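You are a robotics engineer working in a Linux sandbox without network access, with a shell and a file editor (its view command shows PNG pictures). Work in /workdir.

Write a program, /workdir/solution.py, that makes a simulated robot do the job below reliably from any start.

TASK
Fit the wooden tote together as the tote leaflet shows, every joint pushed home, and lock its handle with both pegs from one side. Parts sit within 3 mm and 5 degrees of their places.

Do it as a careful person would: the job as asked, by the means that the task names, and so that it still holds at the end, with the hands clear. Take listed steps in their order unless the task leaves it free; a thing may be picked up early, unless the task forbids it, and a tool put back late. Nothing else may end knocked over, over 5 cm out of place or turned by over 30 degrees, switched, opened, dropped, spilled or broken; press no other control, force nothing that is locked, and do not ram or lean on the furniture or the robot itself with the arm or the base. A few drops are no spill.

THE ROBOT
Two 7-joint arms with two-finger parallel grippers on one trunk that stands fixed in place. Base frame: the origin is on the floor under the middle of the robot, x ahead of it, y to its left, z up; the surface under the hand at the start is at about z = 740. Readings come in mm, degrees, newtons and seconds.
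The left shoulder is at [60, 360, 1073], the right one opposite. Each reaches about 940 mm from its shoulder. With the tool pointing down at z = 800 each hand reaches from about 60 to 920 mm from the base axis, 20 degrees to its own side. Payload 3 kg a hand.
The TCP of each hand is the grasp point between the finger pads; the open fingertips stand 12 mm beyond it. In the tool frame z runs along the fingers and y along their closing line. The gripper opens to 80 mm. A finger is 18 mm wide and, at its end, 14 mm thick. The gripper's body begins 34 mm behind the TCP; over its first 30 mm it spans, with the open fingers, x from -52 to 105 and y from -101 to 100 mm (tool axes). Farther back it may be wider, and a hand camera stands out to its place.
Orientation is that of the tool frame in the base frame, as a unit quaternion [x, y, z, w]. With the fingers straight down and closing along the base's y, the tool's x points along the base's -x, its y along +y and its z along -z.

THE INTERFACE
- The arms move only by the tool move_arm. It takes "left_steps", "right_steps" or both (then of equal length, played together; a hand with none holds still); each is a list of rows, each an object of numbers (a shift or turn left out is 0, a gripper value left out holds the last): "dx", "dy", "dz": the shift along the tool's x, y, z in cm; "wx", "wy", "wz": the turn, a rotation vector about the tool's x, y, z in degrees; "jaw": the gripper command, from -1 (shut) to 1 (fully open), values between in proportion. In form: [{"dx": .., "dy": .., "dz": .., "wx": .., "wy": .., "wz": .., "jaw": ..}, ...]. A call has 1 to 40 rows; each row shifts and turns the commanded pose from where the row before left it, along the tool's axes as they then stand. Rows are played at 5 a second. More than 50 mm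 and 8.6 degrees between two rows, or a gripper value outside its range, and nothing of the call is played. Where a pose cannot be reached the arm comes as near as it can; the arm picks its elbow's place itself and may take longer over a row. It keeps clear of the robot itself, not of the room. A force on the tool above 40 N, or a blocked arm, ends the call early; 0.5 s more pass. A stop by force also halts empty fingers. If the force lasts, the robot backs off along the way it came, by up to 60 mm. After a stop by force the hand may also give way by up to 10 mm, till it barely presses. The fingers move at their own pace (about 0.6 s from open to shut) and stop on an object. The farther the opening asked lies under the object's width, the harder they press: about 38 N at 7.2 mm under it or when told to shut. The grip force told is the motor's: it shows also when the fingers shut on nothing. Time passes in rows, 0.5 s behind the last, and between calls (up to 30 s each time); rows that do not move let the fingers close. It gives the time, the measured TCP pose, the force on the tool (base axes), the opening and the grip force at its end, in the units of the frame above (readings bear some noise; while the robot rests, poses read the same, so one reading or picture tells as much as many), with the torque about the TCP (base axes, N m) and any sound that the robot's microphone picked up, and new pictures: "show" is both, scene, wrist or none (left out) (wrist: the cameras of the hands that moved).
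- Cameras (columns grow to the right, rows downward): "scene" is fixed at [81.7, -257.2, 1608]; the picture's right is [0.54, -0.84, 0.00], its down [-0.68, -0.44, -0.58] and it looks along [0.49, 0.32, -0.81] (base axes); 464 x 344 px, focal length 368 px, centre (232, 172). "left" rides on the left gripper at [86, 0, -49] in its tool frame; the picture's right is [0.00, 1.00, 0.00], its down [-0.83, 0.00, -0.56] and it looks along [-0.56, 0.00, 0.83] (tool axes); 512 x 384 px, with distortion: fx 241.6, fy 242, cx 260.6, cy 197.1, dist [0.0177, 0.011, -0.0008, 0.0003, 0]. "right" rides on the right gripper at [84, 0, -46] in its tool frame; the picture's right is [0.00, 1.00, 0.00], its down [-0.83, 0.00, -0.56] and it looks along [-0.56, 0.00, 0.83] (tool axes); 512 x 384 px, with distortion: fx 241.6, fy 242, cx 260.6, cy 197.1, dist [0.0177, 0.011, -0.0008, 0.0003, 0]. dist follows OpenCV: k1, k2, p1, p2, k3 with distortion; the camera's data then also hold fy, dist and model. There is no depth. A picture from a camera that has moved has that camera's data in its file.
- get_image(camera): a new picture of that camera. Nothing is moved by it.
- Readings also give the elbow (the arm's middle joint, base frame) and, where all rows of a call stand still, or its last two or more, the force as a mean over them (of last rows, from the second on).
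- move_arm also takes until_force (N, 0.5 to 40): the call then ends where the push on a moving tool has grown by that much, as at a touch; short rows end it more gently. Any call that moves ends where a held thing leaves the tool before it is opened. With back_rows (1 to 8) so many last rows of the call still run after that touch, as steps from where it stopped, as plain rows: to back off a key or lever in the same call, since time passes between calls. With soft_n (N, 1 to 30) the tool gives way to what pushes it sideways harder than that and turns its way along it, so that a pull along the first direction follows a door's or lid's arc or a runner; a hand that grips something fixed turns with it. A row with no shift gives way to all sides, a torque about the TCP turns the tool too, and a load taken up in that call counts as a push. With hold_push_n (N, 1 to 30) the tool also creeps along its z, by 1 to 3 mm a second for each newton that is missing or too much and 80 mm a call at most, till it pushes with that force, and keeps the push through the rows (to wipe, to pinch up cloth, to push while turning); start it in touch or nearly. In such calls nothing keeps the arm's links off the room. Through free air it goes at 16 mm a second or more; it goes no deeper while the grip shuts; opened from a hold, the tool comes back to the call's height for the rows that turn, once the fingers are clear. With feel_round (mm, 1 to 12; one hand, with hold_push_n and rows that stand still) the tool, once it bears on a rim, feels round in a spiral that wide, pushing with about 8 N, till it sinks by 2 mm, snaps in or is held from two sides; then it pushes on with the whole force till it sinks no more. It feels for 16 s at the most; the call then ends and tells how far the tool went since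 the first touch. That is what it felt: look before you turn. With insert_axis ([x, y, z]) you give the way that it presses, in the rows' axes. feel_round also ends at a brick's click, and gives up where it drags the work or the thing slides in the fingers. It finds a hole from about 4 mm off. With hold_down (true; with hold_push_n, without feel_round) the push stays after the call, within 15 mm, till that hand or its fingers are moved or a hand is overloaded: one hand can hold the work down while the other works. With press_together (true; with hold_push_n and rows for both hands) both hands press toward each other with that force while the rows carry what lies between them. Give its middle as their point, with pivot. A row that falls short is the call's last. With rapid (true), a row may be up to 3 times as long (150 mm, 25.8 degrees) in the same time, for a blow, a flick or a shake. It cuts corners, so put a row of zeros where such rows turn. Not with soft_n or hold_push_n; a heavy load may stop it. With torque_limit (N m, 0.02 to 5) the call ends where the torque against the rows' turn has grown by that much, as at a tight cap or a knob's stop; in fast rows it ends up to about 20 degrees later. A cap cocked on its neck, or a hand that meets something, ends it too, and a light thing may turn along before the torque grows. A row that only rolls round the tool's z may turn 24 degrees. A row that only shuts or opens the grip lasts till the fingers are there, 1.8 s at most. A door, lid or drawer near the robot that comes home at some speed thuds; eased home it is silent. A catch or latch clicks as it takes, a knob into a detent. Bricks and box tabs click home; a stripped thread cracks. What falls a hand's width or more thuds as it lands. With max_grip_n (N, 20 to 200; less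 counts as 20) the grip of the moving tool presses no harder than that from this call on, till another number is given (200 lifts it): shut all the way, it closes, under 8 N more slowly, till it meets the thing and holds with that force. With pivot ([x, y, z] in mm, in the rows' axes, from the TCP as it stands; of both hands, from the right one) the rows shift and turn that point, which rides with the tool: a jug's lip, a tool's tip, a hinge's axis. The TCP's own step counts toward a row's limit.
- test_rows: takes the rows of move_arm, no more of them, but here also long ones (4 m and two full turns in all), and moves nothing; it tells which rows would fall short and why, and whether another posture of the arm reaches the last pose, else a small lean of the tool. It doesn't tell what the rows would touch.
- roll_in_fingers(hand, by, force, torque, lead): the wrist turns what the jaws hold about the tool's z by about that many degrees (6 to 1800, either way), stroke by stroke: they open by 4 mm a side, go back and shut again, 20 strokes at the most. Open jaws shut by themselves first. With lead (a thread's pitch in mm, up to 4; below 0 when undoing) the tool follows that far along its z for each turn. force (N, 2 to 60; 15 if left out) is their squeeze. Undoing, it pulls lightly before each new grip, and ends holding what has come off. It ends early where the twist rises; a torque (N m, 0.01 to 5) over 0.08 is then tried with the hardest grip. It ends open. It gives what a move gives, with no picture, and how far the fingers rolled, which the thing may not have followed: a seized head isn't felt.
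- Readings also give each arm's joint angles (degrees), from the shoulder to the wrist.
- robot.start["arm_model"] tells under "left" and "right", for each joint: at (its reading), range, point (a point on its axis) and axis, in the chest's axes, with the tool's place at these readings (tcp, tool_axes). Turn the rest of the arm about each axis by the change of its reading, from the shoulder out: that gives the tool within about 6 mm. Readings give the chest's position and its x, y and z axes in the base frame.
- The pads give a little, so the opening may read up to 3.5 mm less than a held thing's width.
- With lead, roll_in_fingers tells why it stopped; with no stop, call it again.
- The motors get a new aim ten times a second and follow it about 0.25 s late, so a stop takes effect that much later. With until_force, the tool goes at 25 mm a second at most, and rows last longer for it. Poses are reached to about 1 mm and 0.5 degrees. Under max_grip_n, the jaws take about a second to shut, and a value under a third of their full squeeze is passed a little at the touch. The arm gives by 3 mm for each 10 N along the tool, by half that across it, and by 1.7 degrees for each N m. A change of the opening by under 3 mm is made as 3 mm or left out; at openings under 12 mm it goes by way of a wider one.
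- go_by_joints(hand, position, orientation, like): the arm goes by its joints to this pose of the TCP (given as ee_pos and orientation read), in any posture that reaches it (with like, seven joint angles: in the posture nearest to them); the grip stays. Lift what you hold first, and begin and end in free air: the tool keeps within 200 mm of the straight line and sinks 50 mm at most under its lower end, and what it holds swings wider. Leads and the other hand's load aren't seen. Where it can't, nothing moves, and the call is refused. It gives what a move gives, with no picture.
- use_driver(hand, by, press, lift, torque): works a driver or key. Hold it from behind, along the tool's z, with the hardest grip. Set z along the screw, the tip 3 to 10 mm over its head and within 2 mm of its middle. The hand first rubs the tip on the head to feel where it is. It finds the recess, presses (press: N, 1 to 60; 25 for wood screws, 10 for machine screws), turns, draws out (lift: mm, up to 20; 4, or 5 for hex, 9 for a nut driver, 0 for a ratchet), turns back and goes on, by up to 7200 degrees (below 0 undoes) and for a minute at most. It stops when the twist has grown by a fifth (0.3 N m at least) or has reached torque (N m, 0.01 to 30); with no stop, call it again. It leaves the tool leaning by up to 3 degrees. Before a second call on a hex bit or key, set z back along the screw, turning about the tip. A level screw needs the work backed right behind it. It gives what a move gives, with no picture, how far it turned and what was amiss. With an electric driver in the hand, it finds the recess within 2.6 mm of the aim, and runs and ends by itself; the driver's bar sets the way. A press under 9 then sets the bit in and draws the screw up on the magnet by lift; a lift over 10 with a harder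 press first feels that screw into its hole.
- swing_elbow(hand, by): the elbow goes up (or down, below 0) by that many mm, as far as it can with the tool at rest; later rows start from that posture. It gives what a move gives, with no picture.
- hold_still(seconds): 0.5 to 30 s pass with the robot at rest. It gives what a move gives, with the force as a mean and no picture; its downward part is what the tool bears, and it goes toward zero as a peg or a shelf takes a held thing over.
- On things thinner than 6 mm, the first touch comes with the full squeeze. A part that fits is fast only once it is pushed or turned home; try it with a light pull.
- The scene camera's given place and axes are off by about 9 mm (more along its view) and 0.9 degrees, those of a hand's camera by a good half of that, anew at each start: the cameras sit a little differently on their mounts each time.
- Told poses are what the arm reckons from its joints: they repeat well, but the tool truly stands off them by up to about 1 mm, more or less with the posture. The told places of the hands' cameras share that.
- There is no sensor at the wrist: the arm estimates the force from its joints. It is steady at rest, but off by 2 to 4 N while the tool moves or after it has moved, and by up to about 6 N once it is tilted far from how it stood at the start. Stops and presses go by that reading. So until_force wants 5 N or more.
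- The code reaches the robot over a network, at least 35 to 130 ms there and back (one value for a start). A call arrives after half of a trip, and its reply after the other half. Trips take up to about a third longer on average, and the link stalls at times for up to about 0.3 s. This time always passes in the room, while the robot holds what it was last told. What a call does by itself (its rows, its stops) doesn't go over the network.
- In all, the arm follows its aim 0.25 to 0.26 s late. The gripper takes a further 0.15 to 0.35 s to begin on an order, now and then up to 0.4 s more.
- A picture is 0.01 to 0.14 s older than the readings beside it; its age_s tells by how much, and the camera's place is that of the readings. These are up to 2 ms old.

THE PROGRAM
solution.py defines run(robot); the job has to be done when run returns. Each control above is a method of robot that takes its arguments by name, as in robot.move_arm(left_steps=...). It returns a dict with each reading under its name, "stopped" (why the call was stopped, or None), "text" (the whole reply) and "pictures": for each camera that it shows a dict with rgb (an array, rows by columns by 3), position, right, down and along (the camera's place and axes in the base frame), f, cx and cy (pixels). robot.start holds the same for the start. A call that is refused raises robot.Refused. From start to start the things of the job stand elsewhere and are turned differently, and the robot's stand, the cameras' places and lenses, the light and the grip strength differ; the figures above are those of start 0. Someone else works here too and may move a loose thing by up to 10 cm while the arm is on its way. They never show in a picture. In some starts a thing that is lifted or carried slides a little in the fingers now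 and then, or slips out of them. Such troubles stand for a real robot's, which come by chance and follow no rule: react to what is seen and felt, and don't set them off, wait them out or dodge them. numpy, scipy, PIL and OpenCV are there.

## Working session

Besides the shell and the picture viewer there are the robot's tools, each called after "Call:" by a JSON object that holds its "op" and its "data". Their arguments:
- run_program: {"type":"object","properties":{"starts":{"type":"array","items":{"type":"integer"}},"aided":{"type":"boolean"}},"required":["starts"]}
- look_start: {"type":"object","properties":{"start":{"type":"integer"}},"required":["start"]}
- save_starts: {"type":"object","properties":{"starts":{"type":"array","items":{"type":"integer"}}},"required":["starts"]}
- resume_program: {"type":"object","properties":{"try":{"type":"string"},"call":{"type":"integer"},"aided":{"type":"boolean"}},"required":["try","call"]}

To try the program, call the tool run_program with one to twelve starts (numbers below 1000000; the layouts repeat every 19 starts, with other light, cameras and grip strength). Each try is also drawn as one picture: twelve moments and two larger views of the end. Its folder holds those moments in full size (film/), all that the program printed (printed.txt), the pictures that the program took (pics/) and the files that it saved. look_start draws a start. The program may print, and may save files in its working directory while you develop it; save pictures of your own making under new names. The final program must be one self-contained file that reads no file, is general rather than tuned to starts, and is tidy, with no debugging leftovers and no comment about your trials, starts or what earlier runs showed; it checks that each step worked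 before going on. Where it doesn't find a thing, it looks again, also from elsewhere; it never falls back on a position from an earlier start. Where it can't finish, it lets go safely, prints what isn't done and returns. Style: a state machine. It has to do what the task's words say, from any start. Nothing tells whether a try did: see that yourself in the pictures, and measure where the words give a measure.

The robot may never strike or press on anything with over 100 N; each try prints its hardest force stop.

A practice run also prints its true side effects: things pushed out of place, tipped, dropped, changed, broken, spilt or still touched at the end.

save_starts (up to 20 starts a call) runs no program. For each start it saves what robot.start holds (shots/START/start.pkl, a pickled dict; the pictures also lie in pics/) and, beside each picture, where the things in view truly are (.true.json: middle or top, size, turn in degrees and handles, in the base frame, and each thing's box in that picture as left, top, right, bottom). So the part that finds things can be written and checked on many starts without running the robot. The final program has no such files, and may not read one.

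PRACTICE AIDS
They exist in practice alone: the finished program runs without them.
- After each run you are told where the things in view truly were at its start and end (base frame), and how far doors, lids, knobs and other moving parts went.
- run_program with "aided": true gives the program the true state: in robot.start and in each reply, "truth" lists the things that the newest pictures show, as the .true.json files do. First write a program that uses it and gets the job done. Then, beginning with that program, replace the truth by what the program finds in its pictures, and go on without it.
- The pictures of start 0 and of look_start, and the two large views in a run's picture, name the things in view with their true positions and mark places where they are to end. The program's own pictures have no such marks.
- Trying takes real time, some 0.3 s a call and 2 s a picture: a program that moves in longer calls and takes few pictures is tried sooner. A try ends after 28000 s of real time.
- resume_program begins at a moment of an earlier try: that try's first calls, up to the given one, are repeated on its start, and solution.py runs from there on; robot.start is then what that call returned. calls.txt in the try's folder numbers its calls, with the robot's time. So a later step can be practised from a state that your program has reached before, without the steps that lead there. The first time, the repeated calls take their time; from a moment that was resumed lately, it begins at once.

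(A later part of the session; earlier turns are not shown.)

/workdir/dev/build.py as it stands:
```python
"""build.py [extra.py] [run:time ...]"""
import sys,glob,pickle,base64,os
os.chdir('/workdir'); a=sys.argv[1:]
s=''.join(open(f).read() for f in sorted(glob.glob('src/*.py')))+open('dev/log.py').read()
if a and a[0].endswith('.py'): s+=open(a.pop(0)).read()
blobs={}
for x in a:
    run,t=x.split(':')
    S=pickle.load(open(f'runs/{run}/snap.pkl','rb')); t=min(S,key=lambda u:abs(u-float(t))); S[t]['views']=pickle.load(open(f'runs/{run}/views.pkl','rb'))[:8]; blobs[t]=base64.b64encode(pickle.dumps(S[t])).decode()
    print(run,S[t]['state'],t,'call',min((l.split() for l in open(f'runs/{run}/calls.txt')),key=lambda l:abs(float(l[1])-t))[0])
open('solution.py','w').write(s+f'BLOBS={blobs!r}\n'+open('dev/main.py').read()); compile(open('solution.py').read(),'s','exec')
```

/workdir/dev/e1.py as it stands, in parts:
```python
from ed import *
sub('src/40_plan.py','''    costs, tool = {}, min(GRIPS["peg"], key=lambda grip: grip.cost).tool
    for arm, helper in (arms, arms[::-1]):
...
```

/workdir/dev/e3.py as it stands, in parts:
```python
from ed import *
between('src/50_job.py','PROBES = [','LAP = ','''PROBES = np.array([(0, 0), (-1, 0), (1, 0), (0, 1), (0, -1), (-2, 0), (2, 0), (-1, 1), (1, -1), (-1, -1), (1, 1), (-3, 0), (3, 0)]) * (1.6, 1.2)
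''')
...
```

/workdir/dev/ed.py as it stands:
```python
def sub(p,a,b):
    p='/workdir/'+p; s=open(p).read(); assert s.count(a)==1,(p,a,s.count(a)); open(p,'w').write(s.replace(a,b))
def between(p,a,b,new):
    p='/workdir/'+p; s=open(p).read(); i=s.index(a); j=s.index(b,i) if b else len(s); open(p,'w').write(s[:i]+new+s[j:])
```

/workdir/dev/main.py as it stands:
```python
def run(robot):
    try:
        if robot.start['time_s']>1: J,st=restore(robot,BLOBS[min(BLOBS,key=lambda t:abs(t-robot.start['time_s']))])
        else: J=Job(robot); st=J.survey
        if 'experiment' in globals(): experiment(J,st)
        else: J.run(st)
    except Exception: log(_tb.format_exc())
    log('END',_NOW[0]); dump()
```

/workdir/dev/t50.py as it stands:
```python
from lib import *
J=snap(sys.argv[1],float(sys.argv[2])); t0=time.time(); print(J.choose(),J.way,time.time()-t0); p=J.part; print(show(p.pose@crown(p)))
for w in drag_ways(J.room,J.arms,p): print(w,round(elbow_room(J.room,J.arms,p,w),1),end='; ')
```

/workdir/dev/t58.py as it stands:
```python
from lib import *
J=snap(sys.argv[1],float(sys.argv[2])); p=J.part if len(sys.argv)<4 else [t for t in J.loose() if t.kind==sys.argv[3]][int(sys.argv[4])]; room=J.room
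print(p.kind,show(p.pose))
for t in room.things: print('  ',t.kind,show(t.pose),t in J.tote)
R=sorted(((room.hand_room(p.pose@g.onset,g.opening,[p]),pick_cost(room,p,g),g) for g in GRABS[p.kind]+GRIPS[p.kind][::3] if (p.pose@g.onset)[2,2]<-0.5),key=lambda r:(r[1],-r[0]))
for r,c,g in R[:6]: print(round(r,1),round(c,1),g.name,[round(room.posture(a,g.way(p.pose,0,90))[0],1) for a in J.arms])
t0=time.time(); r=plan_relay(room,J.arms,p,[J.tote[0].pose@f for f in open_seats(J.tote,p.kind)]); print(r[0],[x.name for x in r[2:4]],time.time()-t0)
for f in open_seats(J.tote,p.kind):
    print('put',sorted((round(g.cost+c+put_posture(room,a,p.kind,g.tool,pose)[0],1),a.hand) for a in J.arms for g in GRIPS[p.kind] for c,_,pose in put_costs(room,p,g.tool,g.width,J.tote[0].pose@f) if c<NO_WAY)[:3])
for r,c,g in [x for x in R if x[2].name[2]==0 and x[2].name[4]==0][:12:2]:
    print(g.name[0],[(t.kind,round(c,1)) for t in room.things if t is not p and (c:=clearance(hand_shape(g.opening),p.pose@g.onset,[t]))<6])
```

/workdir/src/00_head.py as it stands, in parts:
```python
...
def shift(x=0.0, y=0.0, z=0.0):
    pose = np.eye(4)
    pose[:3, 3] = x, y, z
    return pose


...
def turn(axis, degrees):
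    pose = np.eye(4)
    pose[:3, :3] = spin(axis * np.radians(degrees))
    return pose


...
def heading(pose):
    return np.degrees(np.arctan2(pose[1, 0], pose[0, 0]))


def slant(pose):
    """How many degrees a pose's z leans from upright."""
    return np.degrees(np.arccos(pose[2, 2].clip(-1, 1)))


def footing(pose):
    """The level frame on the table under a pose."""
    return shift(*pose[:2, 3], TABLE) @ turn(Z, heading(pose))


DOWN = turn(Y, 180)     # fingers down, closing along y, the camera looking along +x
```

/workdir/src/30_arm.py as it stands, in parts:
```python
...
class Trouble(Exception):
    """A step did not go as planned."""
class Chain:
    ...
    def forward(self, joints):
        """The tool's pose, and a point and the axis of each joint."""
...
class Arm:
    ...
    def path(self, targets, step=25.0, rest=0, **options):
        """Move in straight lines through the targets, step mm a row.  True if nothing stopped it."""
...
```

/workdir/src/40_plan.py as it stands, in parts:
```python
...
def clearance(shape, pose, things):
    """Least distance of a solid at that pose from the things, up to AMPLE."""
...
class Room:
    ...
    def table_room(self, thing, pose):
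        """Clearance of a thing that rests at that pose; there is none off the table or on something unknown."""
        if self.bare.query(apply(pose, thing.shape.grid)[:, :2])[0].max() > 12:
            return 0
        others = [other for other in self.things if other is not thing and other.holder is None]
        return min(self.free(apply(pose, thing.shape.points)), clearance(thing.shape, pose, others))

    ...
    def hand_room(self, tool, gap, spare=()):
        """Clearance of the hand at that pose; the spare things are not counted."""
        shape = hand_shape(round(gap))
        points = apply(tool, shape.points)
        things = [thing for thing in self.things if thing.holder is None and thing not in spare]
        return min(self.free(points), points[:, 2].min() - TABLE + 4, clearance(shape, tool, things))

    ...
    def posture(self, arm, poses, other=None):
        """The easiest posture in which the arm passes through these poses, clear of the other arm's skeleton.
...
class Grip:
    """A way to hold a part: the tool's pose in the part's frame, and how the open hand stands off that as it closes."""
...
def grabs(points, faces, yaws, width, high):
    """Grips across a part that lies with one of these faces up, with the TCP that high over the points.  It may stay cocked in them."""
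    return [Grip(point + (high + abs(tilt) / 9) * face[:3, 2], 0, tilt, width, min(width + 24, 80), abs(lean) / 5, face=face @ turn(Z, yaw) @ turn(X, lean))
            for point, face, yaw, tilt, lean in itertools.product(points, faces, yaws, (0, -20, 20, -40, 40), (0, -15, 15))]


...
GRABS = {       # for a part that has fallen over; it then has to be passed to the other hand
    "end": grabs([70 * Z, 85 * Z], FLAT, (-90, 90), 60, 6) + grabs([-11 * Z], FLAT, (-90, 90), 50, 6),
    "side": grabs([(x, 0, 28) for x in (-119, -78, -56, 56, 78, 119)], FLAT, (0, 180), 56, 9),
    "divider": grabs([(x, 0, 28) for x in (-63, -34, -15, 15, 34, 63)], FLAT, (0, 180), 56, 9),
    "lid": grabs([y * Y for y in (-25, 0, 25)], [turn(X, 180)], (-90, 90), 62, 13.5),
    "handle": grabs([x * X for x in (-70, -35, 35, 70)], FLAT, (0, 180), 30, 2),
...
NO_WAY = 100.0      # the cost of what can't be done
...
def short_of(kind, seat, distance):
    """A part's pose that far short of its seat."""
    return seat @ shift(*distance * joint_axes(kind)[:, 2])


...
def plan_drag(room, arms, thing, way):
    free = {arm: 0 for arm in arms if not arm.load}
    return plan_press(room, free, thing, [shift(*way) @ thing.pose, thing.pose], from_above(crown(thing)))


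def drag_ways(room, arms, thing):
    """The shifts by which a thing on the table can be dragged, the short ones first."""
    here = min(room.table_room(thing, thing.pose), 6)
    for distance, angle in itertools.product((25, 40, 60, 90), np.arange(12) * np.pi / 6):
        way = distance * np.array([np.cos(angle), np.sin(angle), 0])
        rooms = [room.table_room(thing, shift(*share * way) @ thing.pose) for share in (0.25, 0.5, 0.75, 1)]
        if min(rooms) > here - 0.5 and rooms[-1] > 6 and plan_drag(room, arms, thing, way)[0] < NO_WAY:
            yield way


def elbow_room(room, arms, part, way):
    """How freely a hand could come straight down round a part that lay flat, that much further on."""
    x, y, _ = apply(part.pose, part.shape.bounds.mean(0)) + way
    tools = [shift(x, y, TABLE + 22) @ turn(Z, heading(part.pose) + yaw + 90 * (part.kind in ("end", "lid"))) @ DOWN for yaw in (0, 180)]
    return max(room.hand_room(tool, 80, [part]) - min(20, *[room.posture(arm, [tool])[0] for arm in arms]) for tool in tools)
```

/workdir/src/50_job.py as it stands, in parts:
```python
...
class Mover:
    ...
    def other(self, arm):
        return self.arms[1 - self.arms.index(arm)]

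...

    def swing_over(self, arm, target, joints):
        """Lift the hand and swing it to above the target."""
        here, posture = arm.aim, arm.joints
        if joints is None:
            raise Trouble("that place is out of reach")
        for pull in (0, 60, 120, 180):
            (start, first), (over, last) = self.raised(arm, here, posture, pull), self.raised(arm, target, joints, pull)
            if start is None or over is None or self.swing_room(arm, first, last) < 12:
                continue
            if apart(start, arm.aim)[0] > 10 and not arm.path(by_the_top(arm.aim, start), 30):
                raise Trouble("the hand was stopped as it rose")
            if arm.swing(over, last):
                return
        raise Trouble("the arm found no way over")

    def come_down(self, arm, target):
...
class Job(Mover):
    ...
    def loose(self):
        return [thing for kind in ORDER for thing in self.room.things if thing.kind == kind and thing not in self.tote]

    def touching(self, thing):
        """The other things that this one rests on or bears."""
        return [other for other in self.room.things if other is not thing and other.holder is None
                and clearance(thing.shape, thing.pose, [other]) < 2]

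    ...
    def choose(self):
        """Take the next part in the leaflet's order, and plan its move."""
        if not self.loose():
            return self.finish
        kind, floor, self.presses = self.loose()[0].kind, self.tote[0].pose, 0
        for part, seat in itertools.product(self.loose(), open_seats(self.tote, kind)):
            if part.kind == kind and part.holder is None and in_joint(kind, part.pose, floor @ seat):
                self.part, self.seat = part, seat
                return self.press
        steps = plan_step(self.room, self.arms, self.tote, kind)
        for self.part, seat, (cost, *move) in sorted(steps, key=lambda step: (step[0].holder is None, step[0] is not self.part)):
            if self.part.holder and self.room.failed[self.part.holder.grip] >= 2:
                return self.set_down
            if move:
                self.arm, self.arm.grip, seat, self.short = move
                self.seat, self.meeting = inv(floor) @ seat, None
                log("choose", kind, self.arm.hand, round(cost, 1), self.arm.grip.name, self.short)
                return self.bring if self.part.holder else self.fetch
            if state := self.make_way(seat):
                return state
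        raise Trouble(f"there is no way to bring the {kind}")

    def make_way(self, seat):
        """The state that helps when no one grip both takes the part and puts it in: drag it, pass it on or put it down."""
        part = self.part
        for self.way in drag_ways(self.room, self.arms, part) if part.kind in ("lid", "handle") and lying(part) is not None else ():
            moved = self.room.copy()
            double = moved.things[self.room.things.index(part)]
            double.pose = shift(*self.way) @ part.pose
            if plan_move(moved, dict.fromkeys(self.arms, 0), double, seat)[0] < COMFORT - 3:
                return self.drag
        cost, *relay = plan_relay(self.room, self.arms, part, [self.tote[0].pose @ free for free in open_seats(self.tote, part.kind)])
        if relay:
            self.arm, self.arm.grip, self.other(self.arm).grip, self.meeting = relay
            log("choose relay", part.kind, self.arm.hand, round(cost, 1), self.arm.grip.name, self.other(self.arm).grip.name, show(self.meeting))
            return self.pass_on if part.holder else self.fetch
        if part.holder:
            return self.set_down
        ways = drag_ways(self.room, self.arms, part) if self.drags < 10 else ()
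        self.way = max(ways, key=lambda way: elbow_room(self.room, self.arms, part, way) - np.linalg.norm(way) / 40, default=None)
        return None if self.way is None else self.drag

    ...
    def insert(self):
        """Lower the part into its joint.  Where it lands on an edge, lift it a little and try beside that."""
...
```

Call:
{"op": "resume_program", "data": {"try": "runs/058_start135", "call": 616, "aided": true}}

```text
start 135: the program ran to its end; ended at 1368 s after 3 calls; force stops 0; side effects: tote divider1 is still touched; tote end2 was dropped, not set down; tote divider1 was dropped, not set down; tote side1 was dropped, not set down; picture: runs/059_start135/film.png
truly, at the start (base frame, mm): tote floor middle [440.0, 216.0, 749.0], turned 27.0 degrees; tote end middle [607.0, 651.0, 819.0], turned -21.0 degrees; tote side middle [644.0, -5.0, 788.0], turned -88.0 degrees; tote divider middle [570.0, 554.0, 788.0], turned -21.0 degrees; locking peg middle [496.0, 10.0, 760.0], turned 74.0 degrees; tote end middle [589.0, 603.0, 819.0], turned -21.0 degrees; tote side middle [696.0, -4.0, 788.0], turned -88.0 degrees; tote divider middle [552.0, 508.0, 788.0], turned -21.0 degrees; locking peg middle [482.0, -37.0, 760.0], turned 74.0 degrees; tote lid middle [736.0, 364.0, 756.0], turned -28.0 degrees; tote handle middle [761.0, 24.0, 755.0], turned -93.0 degrees; wing nut middle [559.0, -280.0, 752.0], turned 110.0 degrees; round spacer middle [632.0, -285.0, 750.0], turned 90.0 degrees; wing nut middle [559.0, -355.0, 752.0], turned 110.0 degrees; peg rest middle [492.0, -15.0, 750.0], turned -106.0 degrees; round spacer middle [632.0, -355.0, 750.0], turned 90.0 degrees
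truly, at the end (base frame, mm): tote floor middle [439.0, 216.0, 749.0], turned 27.0 degrees; tote end middle [528.0, 263.0, 817.0], turned 117.0 degrees; tote side middle [463.0, 172.0, 786.0], turned 27.0 degrees; tote divider middle [407.0, 198.0, 971.0], turned 117.0 degrees; locking peg middle [496.0, 10.0, 760.0], turned 74.0 degrees; tote end middle [351.0, 171.0, 817.0], turned -63.0 degrees; tote side middle [417.0, 261.0, 786.0], turned -153.0 degrees; tote divider middle [566.0, 501.0, 794.0], turned -23.0 degrees; locking peg middle [482.0, -37.0, 760.0], turned 74.0 degrees; tote lid middle [736.0, 364.0, 756.0], turned -28.0 degrees; tote handle middle [761.0, 24.0, 755.0], turned -93.0 degrees; peg rest middle [492.0, -15.0, 750.0], turned -106.0 degrees; short board stand middle [670.0, -4.0, 758.0], turned 2.0 degrees
['stopped', 'text', 'time_s', 'left_ee_pos', 'left_orientation', 'left_force', 'left_mean force', 'left_ft_torque', 'left_finger_gap', 'left_gripper_force', 'left_joint angles', 'left_elbow', 'right_ee_pos', 'right_orientation', 'right_force', 'right_mean force', 'right_ft_torque', 'right_finger_gap', 'right_gripper_force', 'right_joint angles', 'right_elbow', "right joints allow a turn about the tool's z of", 'chest position', 'chest axes', 'truth', 'pictures', 'arm_model']
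[  15.3   13.4    5.1  108.2   52.8   75.9 -177.6] [-10.8, -54.3, -0.3, 122.0, 0.0, 112.3, -10.9] [259.5, 399.9, 1339.9]
refused [394. 222. 994.] [ 70.  50.  -0.  57. -33. 105. -47.] it found no way there; nothing moved
ok [414. 194. 985.] [ 65.  46.   0.  63. -24. 102. -60.]
ok [394. 222. 994.] [ 70.  50.  -0.  57. -32. 105. -47.]
```

```bash
cd /workdir && python - <<'E'
import sys; sys.path.insert(0,'dev')
from ed import *
J='src/50_job.py'; P='src/40_plan.py'
sub(J,'''    def swing_over(self, arm, target, joints):
        """Lift the hand and swing it to above the target."""''','''    def swing_over(self, arm, target, joints, split=True):
        """Lift the hand and swing it to above the target, if need be nearer to the shoulder or in two legs."""''')
sub(J,'''        raise Trouble("the arm found no way over")
''','''        if not split:
            raise Trouble("the arm found no way over")
        middle = (arm.joints + joints) / 2
        self.swing_over(arm, arm.chain.forward(middle)[0], middle, False)
        self.swing_over(arm, target, joints, False)
''')
sub(J,'''        for self.part, seat, (cost, *move) in sorted(steps, key=lambda step: (step[0].holder is None, step[0] is not self.part)):
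            if self.part.holder and self.room.failed[self.part.holder.grip] >= 2:
                return self.set_down
''','''        for self.part, seat, (cost, *move) in sorted(steps, key=lambda step: (step[0].holder is None, slant(step[0].pose) < 10)):
            if self.part.holder and (self.room.failed[self.part.holder.grip] >= 2 or self.blocked(seat)):
                return self.set_down
            if self.blocked(seat):
                continue
''')
sub(J,'''    def make_way(self, seat):''','''    def blocked(self, seat):
        """Whether another loose part lies in the way to that seat."""
        part, others = self.part, [other for other in self.loose() if other is not self.part and other.holder is None]
        return any(clearance(part.shape, short_of(part.kind, seat, distance), others) < 1 for distance in (0, 25, 50, 75))

    def make_way(self, seat):''')
sub(J,'''        ways = drag_ways(self.room, self.arms, part) if self.drags < 10 else ()
        self.way = max(ways, key=lambda way: elbow_room(self.room, self.arms, part, way) - np.linalg.norm(way) / 40, default=None)
''','''        ways = drag_ways(self.room, self.arms, part, 220) if self.drags < 10 and slant(part.pose) > 25 else ()
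        self.way = max(ways, key=lambda way: elbow_room(self.room, self.arms, part, way) - np.linalg.norm(way) / 60, default=None)
''')
sub(P,'''def drag_ways(room, arms, thing):''','''def drag_ways(room, arms, thing, longest=90):''')
sub(P,'''    for distance, angle in itertools.product((25, 40, 60, 90), np.arange(12) * np.pi / 6):
        way = distance * np.array([np.cos(angle), np.sin(angle), 0])
        rooms = [room.table_room(thing, shift(*share * way) @ thing.pose) for share in (0.25, 0.5, 0.75, 1)]
        if min(rooms) > here - 0.5 and rooms[-1] > 6 and plan_drag(room, arms, thing, way)[0] < NO_WAY:
            yield way
''','''    directions = [turn(Z, heading(thing.pose) + angle)[:3, 0] for angle in range(0, 360, 30)]
    for distance in (10, 25, 40, 60, *range(90, longest + 1, 25)):
        for direction in list(directions):
            way = distance * direction
            clear = room.table_room(thing, shift(*way) @ thing.pose)
            if clear < here - 0.5:
                directions = [other for other in directions if other is not direction]
            elif distance > 10 and clear > 6 and plan_drag(room, arms, thing, way)[0] < NO_WAY:
                yield way
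''')
between(P,'def elbow_room(',None,'''def elbow_room(room, arms, part, way):
    """How freely a hand could come straight down round a part that lay flat, that much further on."""
    best = -np.inf
    for grab in GRABS[part.kind]:
        tool = footing(shift(*way) @ part.pose @ grab.tool) @ shift(z=24) @ DOWN
        if grab.cost == 0 and (clear := room.hand_room(tool, grab.opening, [part])) > best:
            best = max(best, clear - min(20, *[room.posture(arm, [tool])[0] for arm in arms]))
    return best


''')
sub(P,'''    """Grips across a part that lies with one of these faces up, with the TCP that high over the points.  It may stay cocked in them."""
    return [Grip(point + (high + abs(tilt) / 9) * face[:3, 2], 0, tilt, width, min(width + 24, 80), abs(lean) / 5, face=face @ turn(Z, yaw) @ turn(X, lean))
            for point, face, yaw, tilt, lean in itertools.product(points, faces, yaws, (0, -20, 20, -40, 40), (0, -15, 15))]
''','''    """Grips across a part that lies with one of these faces up.  It may stay cocked in them.

    The TCP stands that high over the points, or better lower, if the part is propped up.
    """
    return [Grip(point + (high - deep + abs(tilt) / 9) * face[:3, 2], 0, tilt, width, min(width + 24, 80),
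                 abs(lean) / 5 + (-1 if deep else abs(tilt) / 10), face=face @ turn(Z, yaw) @ turn(X, lean))
            for point, face, yaw, tilt, lean, deep in itertools.product(points, faces, yaws, (0, -20, 20, -40, 40), (0, -15, 15), (0, 8))]
''')
E
sed -n 64,86p src/00_head.py; tail -c 300 src/40_plan.py; cd dev; for t in 431.3 543.5; do python t58.py 058_start134 $t | grep -v "^   " | head -8; done; sed -i 's/drag_ways(J.room,J.arms,p)/drag_ways(J.room,J.arms,p,220)/' t50.py; python t50.py 058_start134 653.7;  python t50.py 058_start134 1060.7; python t50.py 058_start132 169.5 | cut -c1-200
```

```text
def apart(a, b):
    """Distance in mm and angle in degrees between two poses."""
    step = untwist(inv(a) @ b)
    return np.linalg.norm(step[:3]), np.degrees(np.linalg.norm(step[3:]))


def heading(pose):
    return np.degrees(np.arctan2(pose[1, 0], pose[0, 0]))


def slant(pose):
    """How many degrees a pose's z leans from upright."""
    return np.degrees(np.arccos(pose[2, 2].clip(-1, 1)))


def footing(pose):
    """The level frame on the table under a pose."""
    return shift(*pose[:2, 3], TABLE) @ turn(Z, heading(pose))


DOWN = turn(Y, 180)     # fingers down, closing along y, the camera looking along +x


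S[part.kind]:
        tool = footing(shift(*way) @ part.pose @ grab.tool) @ shift(z=24) @ DOWN
        if grab.cost == 0 and (clear := room.hand_room(tool, grab.opening, [part])) > best:
            best = max(best, clear - min(20, *[room.posture(arm, [tool])[0] for arm in arms]))
    return best


side [585.72  85.54 777.28] yaw -83.95 tilt [  5.45 -57.04]
5.7 3.1 (array([119.,  -1.,  28.]), 0, 0, 0, 0) [np.float64(0.0), np.float64(5.0)]
5.7 3.1 (array([119.,  -1.,  28.]), 0, 0, 0, 0) [np.float64(1.7), np.float64(0.1)]
5.9 3.4 (array([119.  ,  -3.22,  28.  ]), 0, -20, 0, 0) [np.float64(1.8), np.float64(3.4)]
5.9 3.4 (array([119.  ,  -3.22,  28.  ]), 0, 20, 0, 0) [np.float64(1.8), np.float64(0.2)]
4.8 3.5 (array([-78.,  -1.,  28.]), 0, 0, 0, 0) [np.float64(0.3), inf]
7.3 3.6 (array([-78.,  -9.,  28.]), 0, 0, 0, 0) [np.float64(0.3), inf]
5.231516400983504 [(array([119.,  -1.,  28.]), 0, 0, 0, 0), ((0, 0, 42), 0, 0, 0, 0)] 3.722904682159424
side [616.27  89.19 771.92] yaw -84.45 tilt [ 10.71 -56.28]
3.4 2.3 (array([-56.,  -9.,  28.]), 0, 0, 0, 0) [np.float64(0.2), np.float64(4.5)]
3.4 2.3 (array([-56.,  -9.,  28.]), 0, 0, 0, 0) [np.float64(0.2), inf]
7.6 3.5 (array([-56.,  -9.,  28.]), 0, 0, 0, 0) [np.float64(0.3), inf]
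7.6 3.5 (array([-56.,  -9.,  28.]), 0, 0, 0, 0) [np.float64(0.3), inf]
3.5 5.3 (array([-78.,  -9.,  28.]), 0, 0, 0, 0) [np.float64(0.8), inf]
9.8 5.5 (array([-56.  , -11.22,  28.  ]), 0, 20, 0, 0) [np.float64(0.0), inf]
11.836280941101084 [(array([-56.  , -11.22,  28.  ]), 0, 20, 0, 0), ((16, 0, 42), 180, 0, 0, 0)] 3.190443515777588
<bound method Job.drag of <lib.Job object at 0x7f4d73936f90>> [-19.18 -87.93   0.  ] 3.059238910675049
[589.77  89.59 752.83] yaw 77.70 tilt [ 0. -0.]
[ -8.52 -39.08   0.  ] 1.8; [-12.79 -58.62   0.  ] 4.0; [-19.18 -87.93   0.  ] 14.0; [ -24.51 -112.36    0.  ] 14.0; [ -29.83 -136.78    0.  ] 14.0; [ -35.16 -161.21    0.  ] 14.0; [ -40.49 -185.64    0.  ] 14.0; [ -45.81 -210.06    0.  ] 14.0; <bound method Job.drag of <lib.Job object at 0x7f2927f36f90>> [-13.07 -58.56   0.  ] 4.021226406097412
[581.77  50.49 753.21] yaw 77.41 tilt [0. 0.]
[ -5.45 -24.4    0.  ] 8.2; [ -8.72 -39.04   0.  ] 11.2; [-13.07 -58.56   0.  ] 14.0; [-19.61 -87.84   0.  ] 14.0; [ -25.06 -112.24    0.  ] 14.0; [ -30.51 -136.64    0.  ] 14.0; [ -35.96 -161.03    0.  ] 14.0; [ -41.4  -185.43    0.  ] 14.0; [ -46.85 -209.83    0.  ] 14.0; choose relay end left 0.3 (array([ 0., -2., 70.]), 0, 0, 0, 0) ((0, 0, 113), 90, 0, 0, 0) [532.96  65.41 992.  ] yaw -0.00 tilt [-24.21  36.72]
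<bound method Job.fetch of <lib.Job object at 0x7f26aeedef90>> None 3.6893675327301025
[621.41 311.13 814.15] yaw -34.13 tilt [0. 0.]
[114.7   -8.29   0.  ] -1.4; [  -8.29 -114.7     0.  ] -6.2; [  50.17 -103.48    0.  ] 6.8; [115.88 -78.56   0.  ] 11.8; [ -10.09 -139.64    0.  ] -6.2; [  61.08 -125.97    0.  ] 11.1; [ -92.59 -136.5
```

```bash
cd /workdir && python - <<'E'
import sys; sys.path.insert(0,'dev')
from ed import *
J='src/50_job.py'; P='src/40_plan.py'
sub(P,'''    directions = [turn(Z, heading(thing.pose) + angle)[:3, 0] for angle in range(0, 360, 30)]
''','''    angles = set(range(0, 360, 30))
''')
sub(P,'''        for direction in list(directions):
            way = distance * direction
''','''        for angle in sorted(angles):
            way = distance * turn(Z, heading(thing.pose) + angle)[:3, 0]
''')
sub(P,'''                directions = [other for other in directions if other is not direction]
''','''                angles.remove(angle)
''')
sub(J,'''        ways = drag_ways(self.room, self.arms, part, 220) if self.drags < 10 and slant(part.pose) > 25 else ()
''','''        racked = slant(part.pose) < 25 and any(thing.shape.paint == "blue" for thing in self.touching(part))
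        ways = () if racked or self.drags >= 10 else drag_ways(self.room, self.arms, part, 220)
''')
E
python dev/build.py 058_start132:169.5 058_start134:431.3 058_start135:1361.7; grep -n "^== " runs/058_start132/log.txt | sed -n 7,11p
```

```text
058_start132 fetch 169.5 call 77
058_start134 fetch 431.3 call 211
058_start135 bring 1361.7 call 616
25:== search t=95.4 real=450
43:== arrange t=169.5 real=542
45:== choose t=169.5 real=585
47:== fetch t=169.5 real=586
53:== bring t=214.5 real=613
```

```bash
cd /workdir && printf 'def experiment(J,st): J.run(J.choose)\n' > dev/x_choose.py && python dev/build.py dev/x_choose.py 058_start132:169.5 058_start134:431.3 058_start135:1361.7
```

```text
058_start132 fetch 169.5 call 77
058_start134 fetch 431.3 call 211
058_start135 bring 1361.7 call 616
```

Call:
{"op": "resume_program", "data": {"try": "runs/058_start132", "call": 77, "aided": true}}

```text
start 132: the program ran to its end; ended at 1169 s after 633 calls; force stops 0; side effects: none; picture: runs/060_start132/film.png
truly, at the start (base frame, mm): tote floor middle [546.0, 217.0, 749.0], turned -164.0 degrees; tote end middle [604.0, 528.0, 819.0], turned 2.0 degrees; tote side middle [654.0, -130.0, 788.0], turned -89.0 degrees; tote divider middle [608.0, 424.0, 788.0], turned 2.0 degrees; locking peg middle [543.0, -86.0, 760.0], turned 86.0 degrees; tote end middle [606.0, 476.0, 819.0], turned 2.0 degrees; tote side middle [706.0, -129.0, 788.0], turned -89.0 degrees; tote divider middle [610.0, 374.0, 788.0], turned 2.0 degrees; locking peg middle [540.0, -134.0, 760.0], turned 86.0 degrees; tote lid middle [779.0, 329.0, 756.0], turned 1.0 degrees; tote handle middle [790.0, -4.0, 755.0], turned -96.0 degrees; wing nut middle [559.0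, -380.0, 752.0], turned 110.0 degrees; round spacer middle [632.0, -385.0, 750.0], turned 90.0 degrees; peg rest middle [544.0, -110.0, 750.0], turned -94.0 degrees; short board stand middle [680.0, -129.0, 758.0], turned 1.0 degrees; round spacer middle [702.0, -385.0, 750.0], turned 90.0 degrees
truly, at the end (base frame, mm): tote floor middle [547.0, 217.0, 749.0], turned -164.0 degrees; tote end middle [452.0, 189.0, 817.0], turned -74.0 degrees; tote side middle [534.0, 265.0, 786.0], turned -164.0 degrees; tote divider middle [511.0, 206.0, 786.0], turned -74.0 degrees; locking peg middle [454.0, 183.0, 878.0], turned -164.0 degrees; tote end middle [644.0, 246.0, 817.0], turned 106.0 degrees; tote side middle [562.0, 169.0, 786.0], turned 16.0 degrees; tote divider middle [584.0, 228.0, 786.0], turned -74.0 degrees; locking peg middle [646.0, 239.0, 877.0], turned -164.0 degrees; tote lid middle [547.0, 217.0, 824.0], turned -164.0 degrees; tote handle middle [549.0, 218.0, 878.0], turned -164.0 degrees; wing nut middle [559.0, -455.0, 752.0], turned 110.0 degrees; wing nut middle [559.0, -380.0, 752.0], turned 110.0 degrees
Trouble: the fingers did not get round the end.
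Trouble: the end slipped out of the fingers.
Trouble: the fingers did not get round the end.
```

Call:
{"op": "resume_program", "data": {"try": "runs/058_start134", "call": 211, "aided": true}}

```text
start 134: the program ran to its end; ended at 1076 s after 391 calls; force stops 1, the hardest at 40 N; side effects: none; picture: runs/061_start134/film.png
truly, at the start (base frame, mm): tote floor middle [518.0, 208.0, 749.0], turned 64.0 degrees; tote end middle [528.0, 658.0, 819.0], turned 6.0 degrees; tote side middle [645.0, -42.0, 788.0], turned -88.0 degrees; tote divider middle [538.0, 554.0, 788.0], turned 6.0 degrees; locking peg middle [478.0, 4.0, 760.0], turned 88.0 degrees; tote end middle [533.0, 606.0, 819.0], turned 6.0 degrees; tote side middle [697.0, -40.0, 788.0], turned -88.0 degrees; tote divider middle [543.0, 504.0, 788.0], turned 6.0 degrees; locking peg middle [476.0, -45.0, 760.0], turned 88.0 degrees; tote lid middle [749.0, 299.0, 756.0], turned -45.0 degrees; tote handle middle [800.0, -78.0, 755.0], turned 84.0 degrees; wing nut middle [559.0, -280.0, 752.0], turned 110.0 degrees; wing nut middle [559.0, -355.0, 752.0], turned 110.0 degrees; round spacer middle [632.0, -285.0, 750.0], turned 90.0 degrees; round spacer middle [632.0, -355.0, 750.0], turned 90.0 degrees; long board stand middle [535.0, 581.0, 758.0], turned -84.0 degrees
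truly, at the end (base frame, mm): tote floor middle [531.0, 230.0, 749.0], turned 65.0 degrees; tote end middle [573.0, 320.0, 817.0], turned 155.0 degrees; tote side middle [485.0, 250.0, 786.0], turned 65.0 degrees; tote divider middle [538.0, 554.0, 788.0], turned 6.0 degrees; locking peg middle [478.0, 4.0, 760.0], turned 88.0 degrees; tote end middle [488.0, 139.0, 817.0], turned -25.0 degrees; tote side middle [575.0, 208.0, 786.0], turned -115.0 degrees; tote divider middle [543.0, 504.0, 788.0], turned 5.0 degrees; locking peg middle [476.0, -45.0, 760.0], turned 88.0 degrees; tote lid middle [749.0, 299.0, 756.0], turned -45.0 degrees; tote handle middle [800.0, -78.0, 755.0], turned 84.0 degrees
Trouble: there is no way to bring the divider.
Trouble: there is no way to bring the divider.
Trouble: there is no way to bring the divider.
Trouble: there is no way to bring the divider.
Trouble: there is no way to bring the divider.
Trouble: there is no way to bring the divider.
Trouble: there is no way to bring the divider.
Trouble: there is no way to bring the divider.
Trouble: there is no way to bring the divider.
Not fitted: divider, divider, lid, handle, peg, peg.
```

Call:
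{"op": "resume_program", "data": {"try": "runs/058_start135", "call": 616, "aided": true}}

```text
start 135: the program ran to its end; ended at 1867 s after 350 calls; force stops 0; side effects: tote end2 was dropped, not set down; tote divider1 was dropped, not set down; tote side1 was dropped, not set down; picture: runs/062_start135/film.png
truly, at the start (base frame, mm): tote floor middle [440.0, 216.0, 749.0], turned 27.0 degrees; tote end middle [607.0, 651.0, 819.0], turned -21.0 degrees; tote side middle [644.0, -5.0, 788.0], turned -88.0 degrees; tote divider middle [570.0, 554.0, 788.0], turned -21.0 degrees; locking peg middle [496.0, 10.0, 760.0], turned 74.0 degrees; tote end middle [589.0, 603.0, 819.0], turned -21.0 degrees; tote side middle [696.0, -4.0, 788.0], turned -88.0 degrees; tote divider middle [552.0, 508.0, 788.0], turned -21.0 degrees; locking peg middle [482.0, -37.0, 760.0], turned 74.0 degrees; tote lid middle [736.0, 364.0, 756.0], turned -28.0 degrees; tote handle middle [761.0, 24.0, 755.0], turned -93.0 degrees; wing nut middle [559.0, -280.0, 752.0], turned 110.0 degrees; round spacer middle [632.0, -285.0, 750.0], turned 90.0 degrees; wing nut middle [559.0, -355.0, 752.0], turned 110.0 degrees; peg rest middle [492.0, -15.0, 750.0], turned -106.0 degrees; round spacer middle [632.0, -355.0, 750.0], turned 90.0 degrees
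truly, at the end (base frame, mm): tote floor middle [441.0, 216.0, 749.0], turned 27.0 degrees; tote end middle [530.0, 262.0, 817.0], turned 117.0 degrees; tote side middle [464.0, 172.0, 786.0], turned 27.0 degrees; tote divider middle [407.0, 199.0, 786.0], turned 117.0 degrees; locking peg middle [349.0, 176.0, 877.0], turned 27.0 degrees; tote end middle [352.0, 170.0, 817.0], turned -63.0 degrees; tote side middle [418.0, 261.0, 786.0], turned -153.0 degrees; tote divider middle [475.0, 234.0, 786.0], turned -63.0 degrees; locking peg middle [528.0, 267.0, 877.0], turned 27.0 degrees; tote lid middle [441.0, 216.0, 824.0], turned 27.0 degrees; tote handle middle [441.0, 216.0, 878.0], turned 27.0 degrees
```

```bash
cd /workdir; grep -v "^    [^R]\|tote m\|  find " runs/060_start132/log.txt | cut -c1-170 | grep -v "see \(side\|div\|lid\|handle\|peg\)" | head -56; echo ------; grep -n "see divider\|hunt div\|find long\|Trouble\|lump" runs/061_start134/log.txt | cut -c1-170 | head -14; grep "see divider\|hunt div" runs/058_start134/log.txt | cut -c1-170 | head -8
```

```text
== choose t=169.5 real=129
choose relay end left 0.3 (array([ 0., -2., 70.]), 0, 0, 0, 0) ((0, 0, 113), 90, 0, 0, 0) [532.96  65.41 992.  ] yaw -0.00 tilt [-24.21  36.72]
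== fetch t=169.5 real=133
  see end 9 m 0.93/590 [ 0.2 -0.   0.  -0.   0.1  0.1] true-est [ 0.4  0.  -0.6]
  see end 10 m 0.91/860 [ 0.1  0.1  0.  -0.1 -0.  -0.1] true-est [ 0.3  0.2 -0.7]
Trouble: the fingers did not get round the end
== recover t=184.3 real=150
== search t=192.8 real=159
  see end 16 m 0.88/1321 [-0.3  0.   0.1  0.1 -0.1  0.1] true-est [-0.3 -0.  -0.7]
  hunt end 1 17 m 0.92/962 [-0.  -0.2 -0.  -0.1 -0.  -0.1] [656.81 354.11 817.72] yaw -34.19 tilt [-15.12  52.07] true-est [-0.3 -0.1 -0.7]
  see end 16 m 0.86/777 [-0.1  0.  -0.   0.1  0.  -0.1] true-est [-0.3 -0.3 -0.2]
== arrange t=243.6 real=223
rehearsal {'end': 100.0, 'side': 1.5, 'divider': 6.9, 'lid': 0.1, 'handle': 3.2, 'peg': 10.3}
== choose t=243.6 real=251
choose relay end left 0.9 (array([ 0.  ,  0.22, 70.  ]), 0, -20, 0, 0) ((0, 0, 113), 90, 30, 0, 0) [ 399.24   29.39 1018.6 ] yaw 70.00 tilt [ 0.   53.84]
== fetch t=243.6 real=257
  see end 21 m 0.93/554 [ 0.4  0.  -0.   0.  -0.   0. ] true-est [-0.5  0.1 -0.6]
  see end 22 m 0.91/741 [ 0.   0.  -0.1  0.   0.   0. ] true-est [-0.6  0.1 -0.6]
  gap 59.8 [ 0.8 -1.9  0.8]
Trouble: the end slipped out of the fingers
== recover t=287.2 real=285
LOST end [614.7 302.9 835.4] yaw 56.03 tilt [ -0.39 -15.  ] from [657.19 353.92 817.72] yaw -34.21 tilt [-15.1   52.07]
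== search t=296.3 real=294
  see end 28 m 0.87/1302 [-2.8  1.3  4.9  0.4 -1.6 -0.3] true-est [-0.1 -0.4  0. ]
  hunt end 1 29 m 0.92/910 [-0.1  0.1 -0.   0.1  0.1 -0.1] [651.95 351.33 818.15] yaw -35.54 tilt [-15.95  51.78] true-est [-0.2 -0.4  0. ]
  see end 28 m 0.88/800 [-0.4 -0.4  0.8  0.  -0.   0.1] true-est [-0.3 -0.5  0.7]
== arrange t=347.4 real=349
rehearsal {'end': 100.0, 'side': 1.6, 'divider': 6.8, 'lid': 0.1, 'handle': 3.2, 'peg': 10.4}
== choose t=347.4 real=370
choose relay end left 1.0 (array([ 0.,  6., 70.]), 0, 0, 0, 0) ((0, 0, 113), 90, 0, 0, 0) [531.76  62.58 989.44] yaw -0.00 tilt [-24.21  36.72]
== fetch t=347.4 real=374
  see end 33 m 0.94/607 [ 0.4 -0.1 -0.1 -0.1 -0.2 -0.1] true-est [-0.3 -0.3  0.1]
  see end 34 m 0.92/882 [ 0.  -0.  -0.  -0.1  0.1  0.1] true-est [-0.4 -0.3  0. ]
Trouble: the fingers did not get round the end
== recover t=388.1 real=393
== search t=396.7 real=398
  see end 40 m 0.88/1298 [-0.1 -0.5  0.   0.  -0.1  0.1] true-est [-0.3 -0.6  0.4]
  hunt end 1 41 m 0.94/1027 [-0.1  0.5 -0.  -0.1  0.  -0.2] [652.14 351.34 818.11] yaw -35.69 tilt [-16.05  51.82] true-est [-0.2 -0.4 -0.1]
  see end 40 m 0.87/777 [-0.2 -0.1  0.8  0.   0.  -0.1] true-est [-0.6 -1.2  0.9]
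== arrange t=450.5 real=445
rehearsal {'end': 100.0, 'side': 1.6, 'divider': 6.8, 'lid': 0.1, 'handle': 3.2, 'peg': 10.3}
== choose t=450.5 real=470
choose relay end left 0.9 (array([ 0.  ,  0.22, 70.  ]), 0, -20, 0, 0) ((0, 0, 113), 90, 30, 0, 0) [ 399.24   29.39 1018.6 ] yaw 70.00 tilt [ 0.   53.84]
== fetch t=450.5 real=476
  see end 45 m 0.95/577 [ 0.2 -0.2 -0.  -0.  -0.  -0.1] true-est [-0.3 -0.4  0.1]
  see end 46 m 0.92/774 [-0.   0.1 -0.  -0.   0.1  0.1] true-est [-0.4 -0.4  0. ]
  gap 59.8 [-0.1 -2.7  1.1]
  in hand 47 m 0.84/51 [ 0.7  0.   0.1 -0.   1.2  0. ] 59.8
== choose t=496.7 real=506
choose relay end left 1.5 (array([ 0.  ,  0.22, 70.  ]), 0, -20, 0, 0) ((0, 0, 113), 90, 30, 0, 0) [ 547.     86.5  1022.07] yaw -0.00 tilt [-24.21  48.98]
== pass_on t=496.7 real=508
  see end 49 m 0.80/426 [ 0.6 -2.5  0.5 -1.3 -0.3 -0.2] true-est [ 0.5 -0.2  0.4]
  see end 50 m 0.76/611 [-0.1  0.1  0.4 -0.   0.  -0. ] true-est [0.4 0.1 0.1]
  gap 59.9 [ 1.3 -1.2  0.9]
  in hand 51 m 0.88/272 [-0.4  0.1 -0.5 -0.   0.2  0.3] 59.9
== choose t=524.4 real=552
------
77:Trouble: there is no way to bring the divider
81:  find long stand m 0.84/1086 [-0.  0.  0.  0.  0.  0.] 
84:  see divider 33 m 0.96/196 [-0.1 -0.1 -0.3 -0.1  0.1 -0.1] true-est [ 0.4 -0.4 -0.3]
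85:  hunt divider 1 34 m 0.91/505 [ 0.6 -1.6  0.8 -1.1 -0.1 -0. ] [538.27 553.42 761.07] yaw 5.54 tilt [ 0.12 -0.07] true-est [-0.2  0.5 -1.1]
86:  see divider 33 m 0.74/342 [-0.2 -0.7  0.3 -1.  -0.  -0.1] true-est [ 1.2 -4.3 -0.8]
92:Trouble: there is no way to bring the divider
96:  find long stand m 0.85/1065 [ 0.  0.  0. -0. -0.  0.] 
99:  see divider 42 m 0.95/177 [-0.6  1.1 -0.4  0.8  0.2  0.2] true-est [ 0.4  0.1 -0.6]
100:  hunt divider 1 43 m 0.87/488 [ 0.2 -0.6  0.4 -0.6 -0.1 -0.2] [537.77 553.6  761.04] yaw 5.47 tilt [0.01 0.15] true-est [ 0.2  0.5 -1. ]
101:  see divider 42 m 0.73/346 [ 0.  -0.4  0.5  0.1 -0.1 -0. ] true-est [ 1.2 -3.8 -1.5]
107:Trouble: there is no way to bring the divider
111:  find long stand m 0.86/1058 [ 0.  0.  0.  0.  0. -0.] 
114:  see divider 51 m 0.97/174 [-0.4  0.9 -0.3  1.   0.  -0.1] true-est [ 0.5  0.  -0.6]
115:  hunt divider 1 52 m 0.91/524 [ 0.5 -0.5  0.2 -0.7  0.   0.2] [537.94 554.07 760.79] yaw 5.59 tilt [-0.04  0.47] true-est [ 0.   0.2 -0.8]
  see divider 17 m 0.85/247 [ 1.3  0.3  0.3 -3.9 -0.7 -0.2] true-est [ 1.   0.2 -1.3]
  see divider 17 m 0.89/153 [ 0.3 -0.4 -0.  -0.4  0.   0.3] true-est [ 1.   0.9 -1.1]
  see divider 46 m 0.72/408 [-0.6 -1.4 -0.1 -7.9  0.1 -0.6] true-est [ 1.1 -4.4 -0.5]
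  see divider 46 m 0.98/216 [ 0.3  1.9 -0.2  1.5 -0.2 -0.2] true-est [ 0.4 -0.4 -0.5]
  see divider 58 m 0.75/410 [-0.2 -6.6 -1.4 -8.1  0.5  1. ] true-est [ 0.7 -1.   0.4]
  see divider 58 m 0.96/226 [-0.3 -0.3  0.  -0.   0.3  0. ] true-est [ 0.4  0.3 -0.7]
  see divider 70 m 0.77/413 [-0.1 -1.7 -0.2 -2.   0.2  0.2] true-est [ 0.8 -1.   0.6]
  see divider 70 m 0.93/224 [-0.2 -0.1 -0.2 -0.3  0.  -0. ] true-est [ 0.8 -0.4 -0.2]
```

```bash
cd /workdir && sed -n '/^class Body/,$p' src/20_fit.py
```

```text
class Body:
    """Things that move as one in a fit.  play is how far they may stray in their frame (mm, then degrees)."""

    def __init__(self, things, play, frame=None, solids=()):
        self.things, self.solids = things, solids
        self.frame = things[0].pose if frame is None else frame
        self.first = self.frame
        self.seats = [inv(self.frame) @ thing.pose for thing in things]
        self.play, self.match, self.count = play, 0, 0

    def put(self, frame):
        self.frame = frame
        for thing, seat in zip(self.things, self.seats):
            thing.pose = frame @ seat

    def possible(self):
        """False if it has sunk into one of the given solids."""
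        return all(clearance(thing.shape, thing.pose, self.solids) > -3.5 for thing in self.things)


COARSE = (12, 9, 7, 5, 4, 3, 2.5, 2, 2)
WIDE = (16, 14, *COARSE)
FINE = (5, 4, 3, 2.5, 2, 2)
MOUNT_PLAY = np.array([6, 6, 12, 1, 1, 1])


def fit(views, bodies, others=(), reaches=FINE, arms=()):
    """Move the bodies, and the cameras of the given arms on their mounts, till drawn and seen edges agree.

    Each body gets count (how many of its edge points are in view) and match (the share of them that found their edge).
    """
    solids = {*others, *[thing for body in bodies for thing in body.things]}
    size = 6 * (len(bodies) + len(arms))
    shown = {}
    for round_, reach in enumerate(reaches):
        normal, pull = np.zeros((size, size)), np.zeros(size)
        for b, body in enumerate(bodies):
            found = total = 0
            for (v, view), (t, thing) in itertools.product(enumerate(views), enumerate(body.things)):
                if round_ % 3 == 0:
                    shown[b, v, t] = visible_edges(view, thing, solids)
                points, ways = shown[b, v, t]
                if not len(points):
                    continue
                seen = inv(view.camera) @ thing.place(view)
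                local = apply(seen, points)
                pixels = view.pixels(local)
                along = view.pixels(apply(seen, points + ways)) - pixels
                normals = unit(along)[:, ::-1] * (-1, 1)
                offset, contrast = find_edges(view.light, pixels, normals, reach)
                long = np.linalg.norm(along, axis=1) * local[:, 2] > 0.25 * view.focal[0]
                weight = long * ((contrast - 2.5) / 6).clip(0, 1) / (1 + (offset / (0.22 * reach)) ** 2)
                found += (long * ((contrast - 2) / 2).clip(0, 1) * (np.abs(offset) < 1.1)).sum()
                total += long.sum()
                slope = normals * view.focal / local[:, 2:]
                slope, runs = np.c_[slope, -(slope * local[:, :2]).sum(1) / local[:, 2]], ways @ seen[:3, :3].T
                slope -= runs * (slope * runs).sum(1, keepdims=True)        # an edge tells nothing of a shift along itself
                own = slope @ (seen @ inv(body.seats[t]))[:3, :3]
                jacobian = np.zeros((len(points), size))
                jacobian[:, 6 * b:6 * b + 6] = np.c_[own, np.cross(apply(body.seats[t], points), own)]
                if view.arm in arms:
                    k = 6 * (len(bodies) + arms.index(view.arm))
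                    jacobian[:, k:k + 6] = -np.c_[slope, np.cross(local, slope)]
                normal += jacobian.T @ (jacobian * weight[:, None])
                pull += jacobian.T @ (weight * offset)
            body.match, body.count = found / max(total, 1), total
        strays = [(untwist(inv(body.first) @ body.frame), body.play) for body in bodies]
        strays += [(untwist(inv(arm.told_mount) @ arm.mount), MOUNT_PLAY) for arm in arms]
        stray, play = np.hstack([s for s, _ in strays]), np.hstack([np.r_[p[:3], np.radians(p[3:])] for _, p in strays]) + 1e-6
        step = np.linalg.solve(normal + np.diag(play ** -2), pull - stray / play ** 2).reshape(-1, 6)
        for body, move in zip(bodies, step):
            body.put(body.frame @ twist(move))
        for arm, move in zip(arms, step[len(bodies):]):
            arm.mount = arm.mount @ twist(move)


def edginess(view, body, frames, others):
    """For each of these frames of the body, how well its drawn edges lie on edges of its own paint."""
    total, count = np.zeros(len(frames)), 10
    for thing, seat in zip(body.things, body.seats):
        points, ways = visible_edges(view, thing, {*others, *body.things})
        if len(points):
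            poses = inv(view.camera) @ thing.place(view) @ inv(thing.pose) @ np.array(frames) @ seat
            first, second = [view.pixels((np.c_[at, np.ones(len(at))] @ poses[:, :3].transpose(0, 2, 1)).reshape(-1, 3)) for at in (points, points + ways)]
            normals = 2 * unit(second - first)[:, ::-1] * (-1, 1)
            layers = np.dstack([tone(view.light), np.float32(view.paints == list(PAINTS).index(thing.shape.paint))])
            one, two = [cv2.remap(layers, np.float32(at).reshape(len(frames), -1, 2), None, cv2.INTER_LINEAR, borderMode=cv2.BORDER_REPLICATE)
                        for at in (first - normals, first + normals)]
            total += (np.tanh(np.linalg.norm(one - two, axis=2) / 20) * (0.3 + np.maximum(one, two)[..., 3])).sum(1)
            count += len(points)
    return total / count


def best_fit(views, body, frames, others, tries=3, reaches=COARSE):
    """Fit the body from the likeliest few of these frames, and leave it where it fitted best."""
    fits, origin = [], body.frame
    if len(frames) > tries:
        frames = [frames[k] for k in np.argsort(-sum(edginess(view, body, frames, others) for view in views))[:tries]]
    for frame in frames:
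        body.first = frame
        body.put(frame)
        fit(views, [body], others, reaches)
        fits.append((body.frame, body.match * body.possible(), body.count))
    few = 10 + 0.12 * max(count for _, _, count in fits)
    frame, body.match, body.count = max(fits, key=lambda found: found[1] * found[2] / (found[2] + few))
    body.put(frame)
    body.first = origin
    return body


def agreement(view, thing, others):
    """The match of a thing in one view, just as it stands."""
    body = Body([thing], np.zeros(6))
    fit([view], [body], others, (2,))
    return body.match if body.count > 30 else 1.0


def better_fit(views, body, *search, margin=0.08):
    """Leave a fitted body where it is, unless it fits clearly better from one of some other frames."""
    frame, match = body.frame, body.match
    if best_fit(views, body, *search).match < match + margin:
        body.put(frame)
        body.match = match


def shake(views, body, others):
    """Try a loose body that fits only halfway in random poses near its own, and turned over about its middle."""
    middle = shift(*body.things[0].shape.bounds.mean(0))
    for size in (1, 0.7, 0.4):
        jolts = [twist(step) for step in RANDOM.normal(0, size, (1500, 6)) * (8, 8, 8, 0.2, 0.2, 0.2)]
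        for moves in (jolts, [turn(axis, 180) for axis in (X, Y, Z)]) if 0.4 < body.match < 0.78 else ():
            better_fit(views, body, [body.frame @ middle @ move @ inv(middle) for move in moves], others, 8, margin=0.01)


def polish(views, body, others):
    """Try a body on the table a little aside and turned, and then further along its length, where only its ends tell the difference."""
    if 0.3 < body.match < 0.78:
        frames = [body.frame @ shift(0, y) @ turn(Z, yaw) for y in range(-14, 15, 2) for yaw in range(-9, 10)]
        better_fit(views, body, frames, others, 3, FINE, margin=0.02)
    if body.match > 0.4:
        frames = [body.frame @ shift(x, y) for x in range(-40, 41, 2) for y in (-2, 0, 2)]
        better_fit(views, body, frames, others, 4, FINE[2:], margin=0.02)
```

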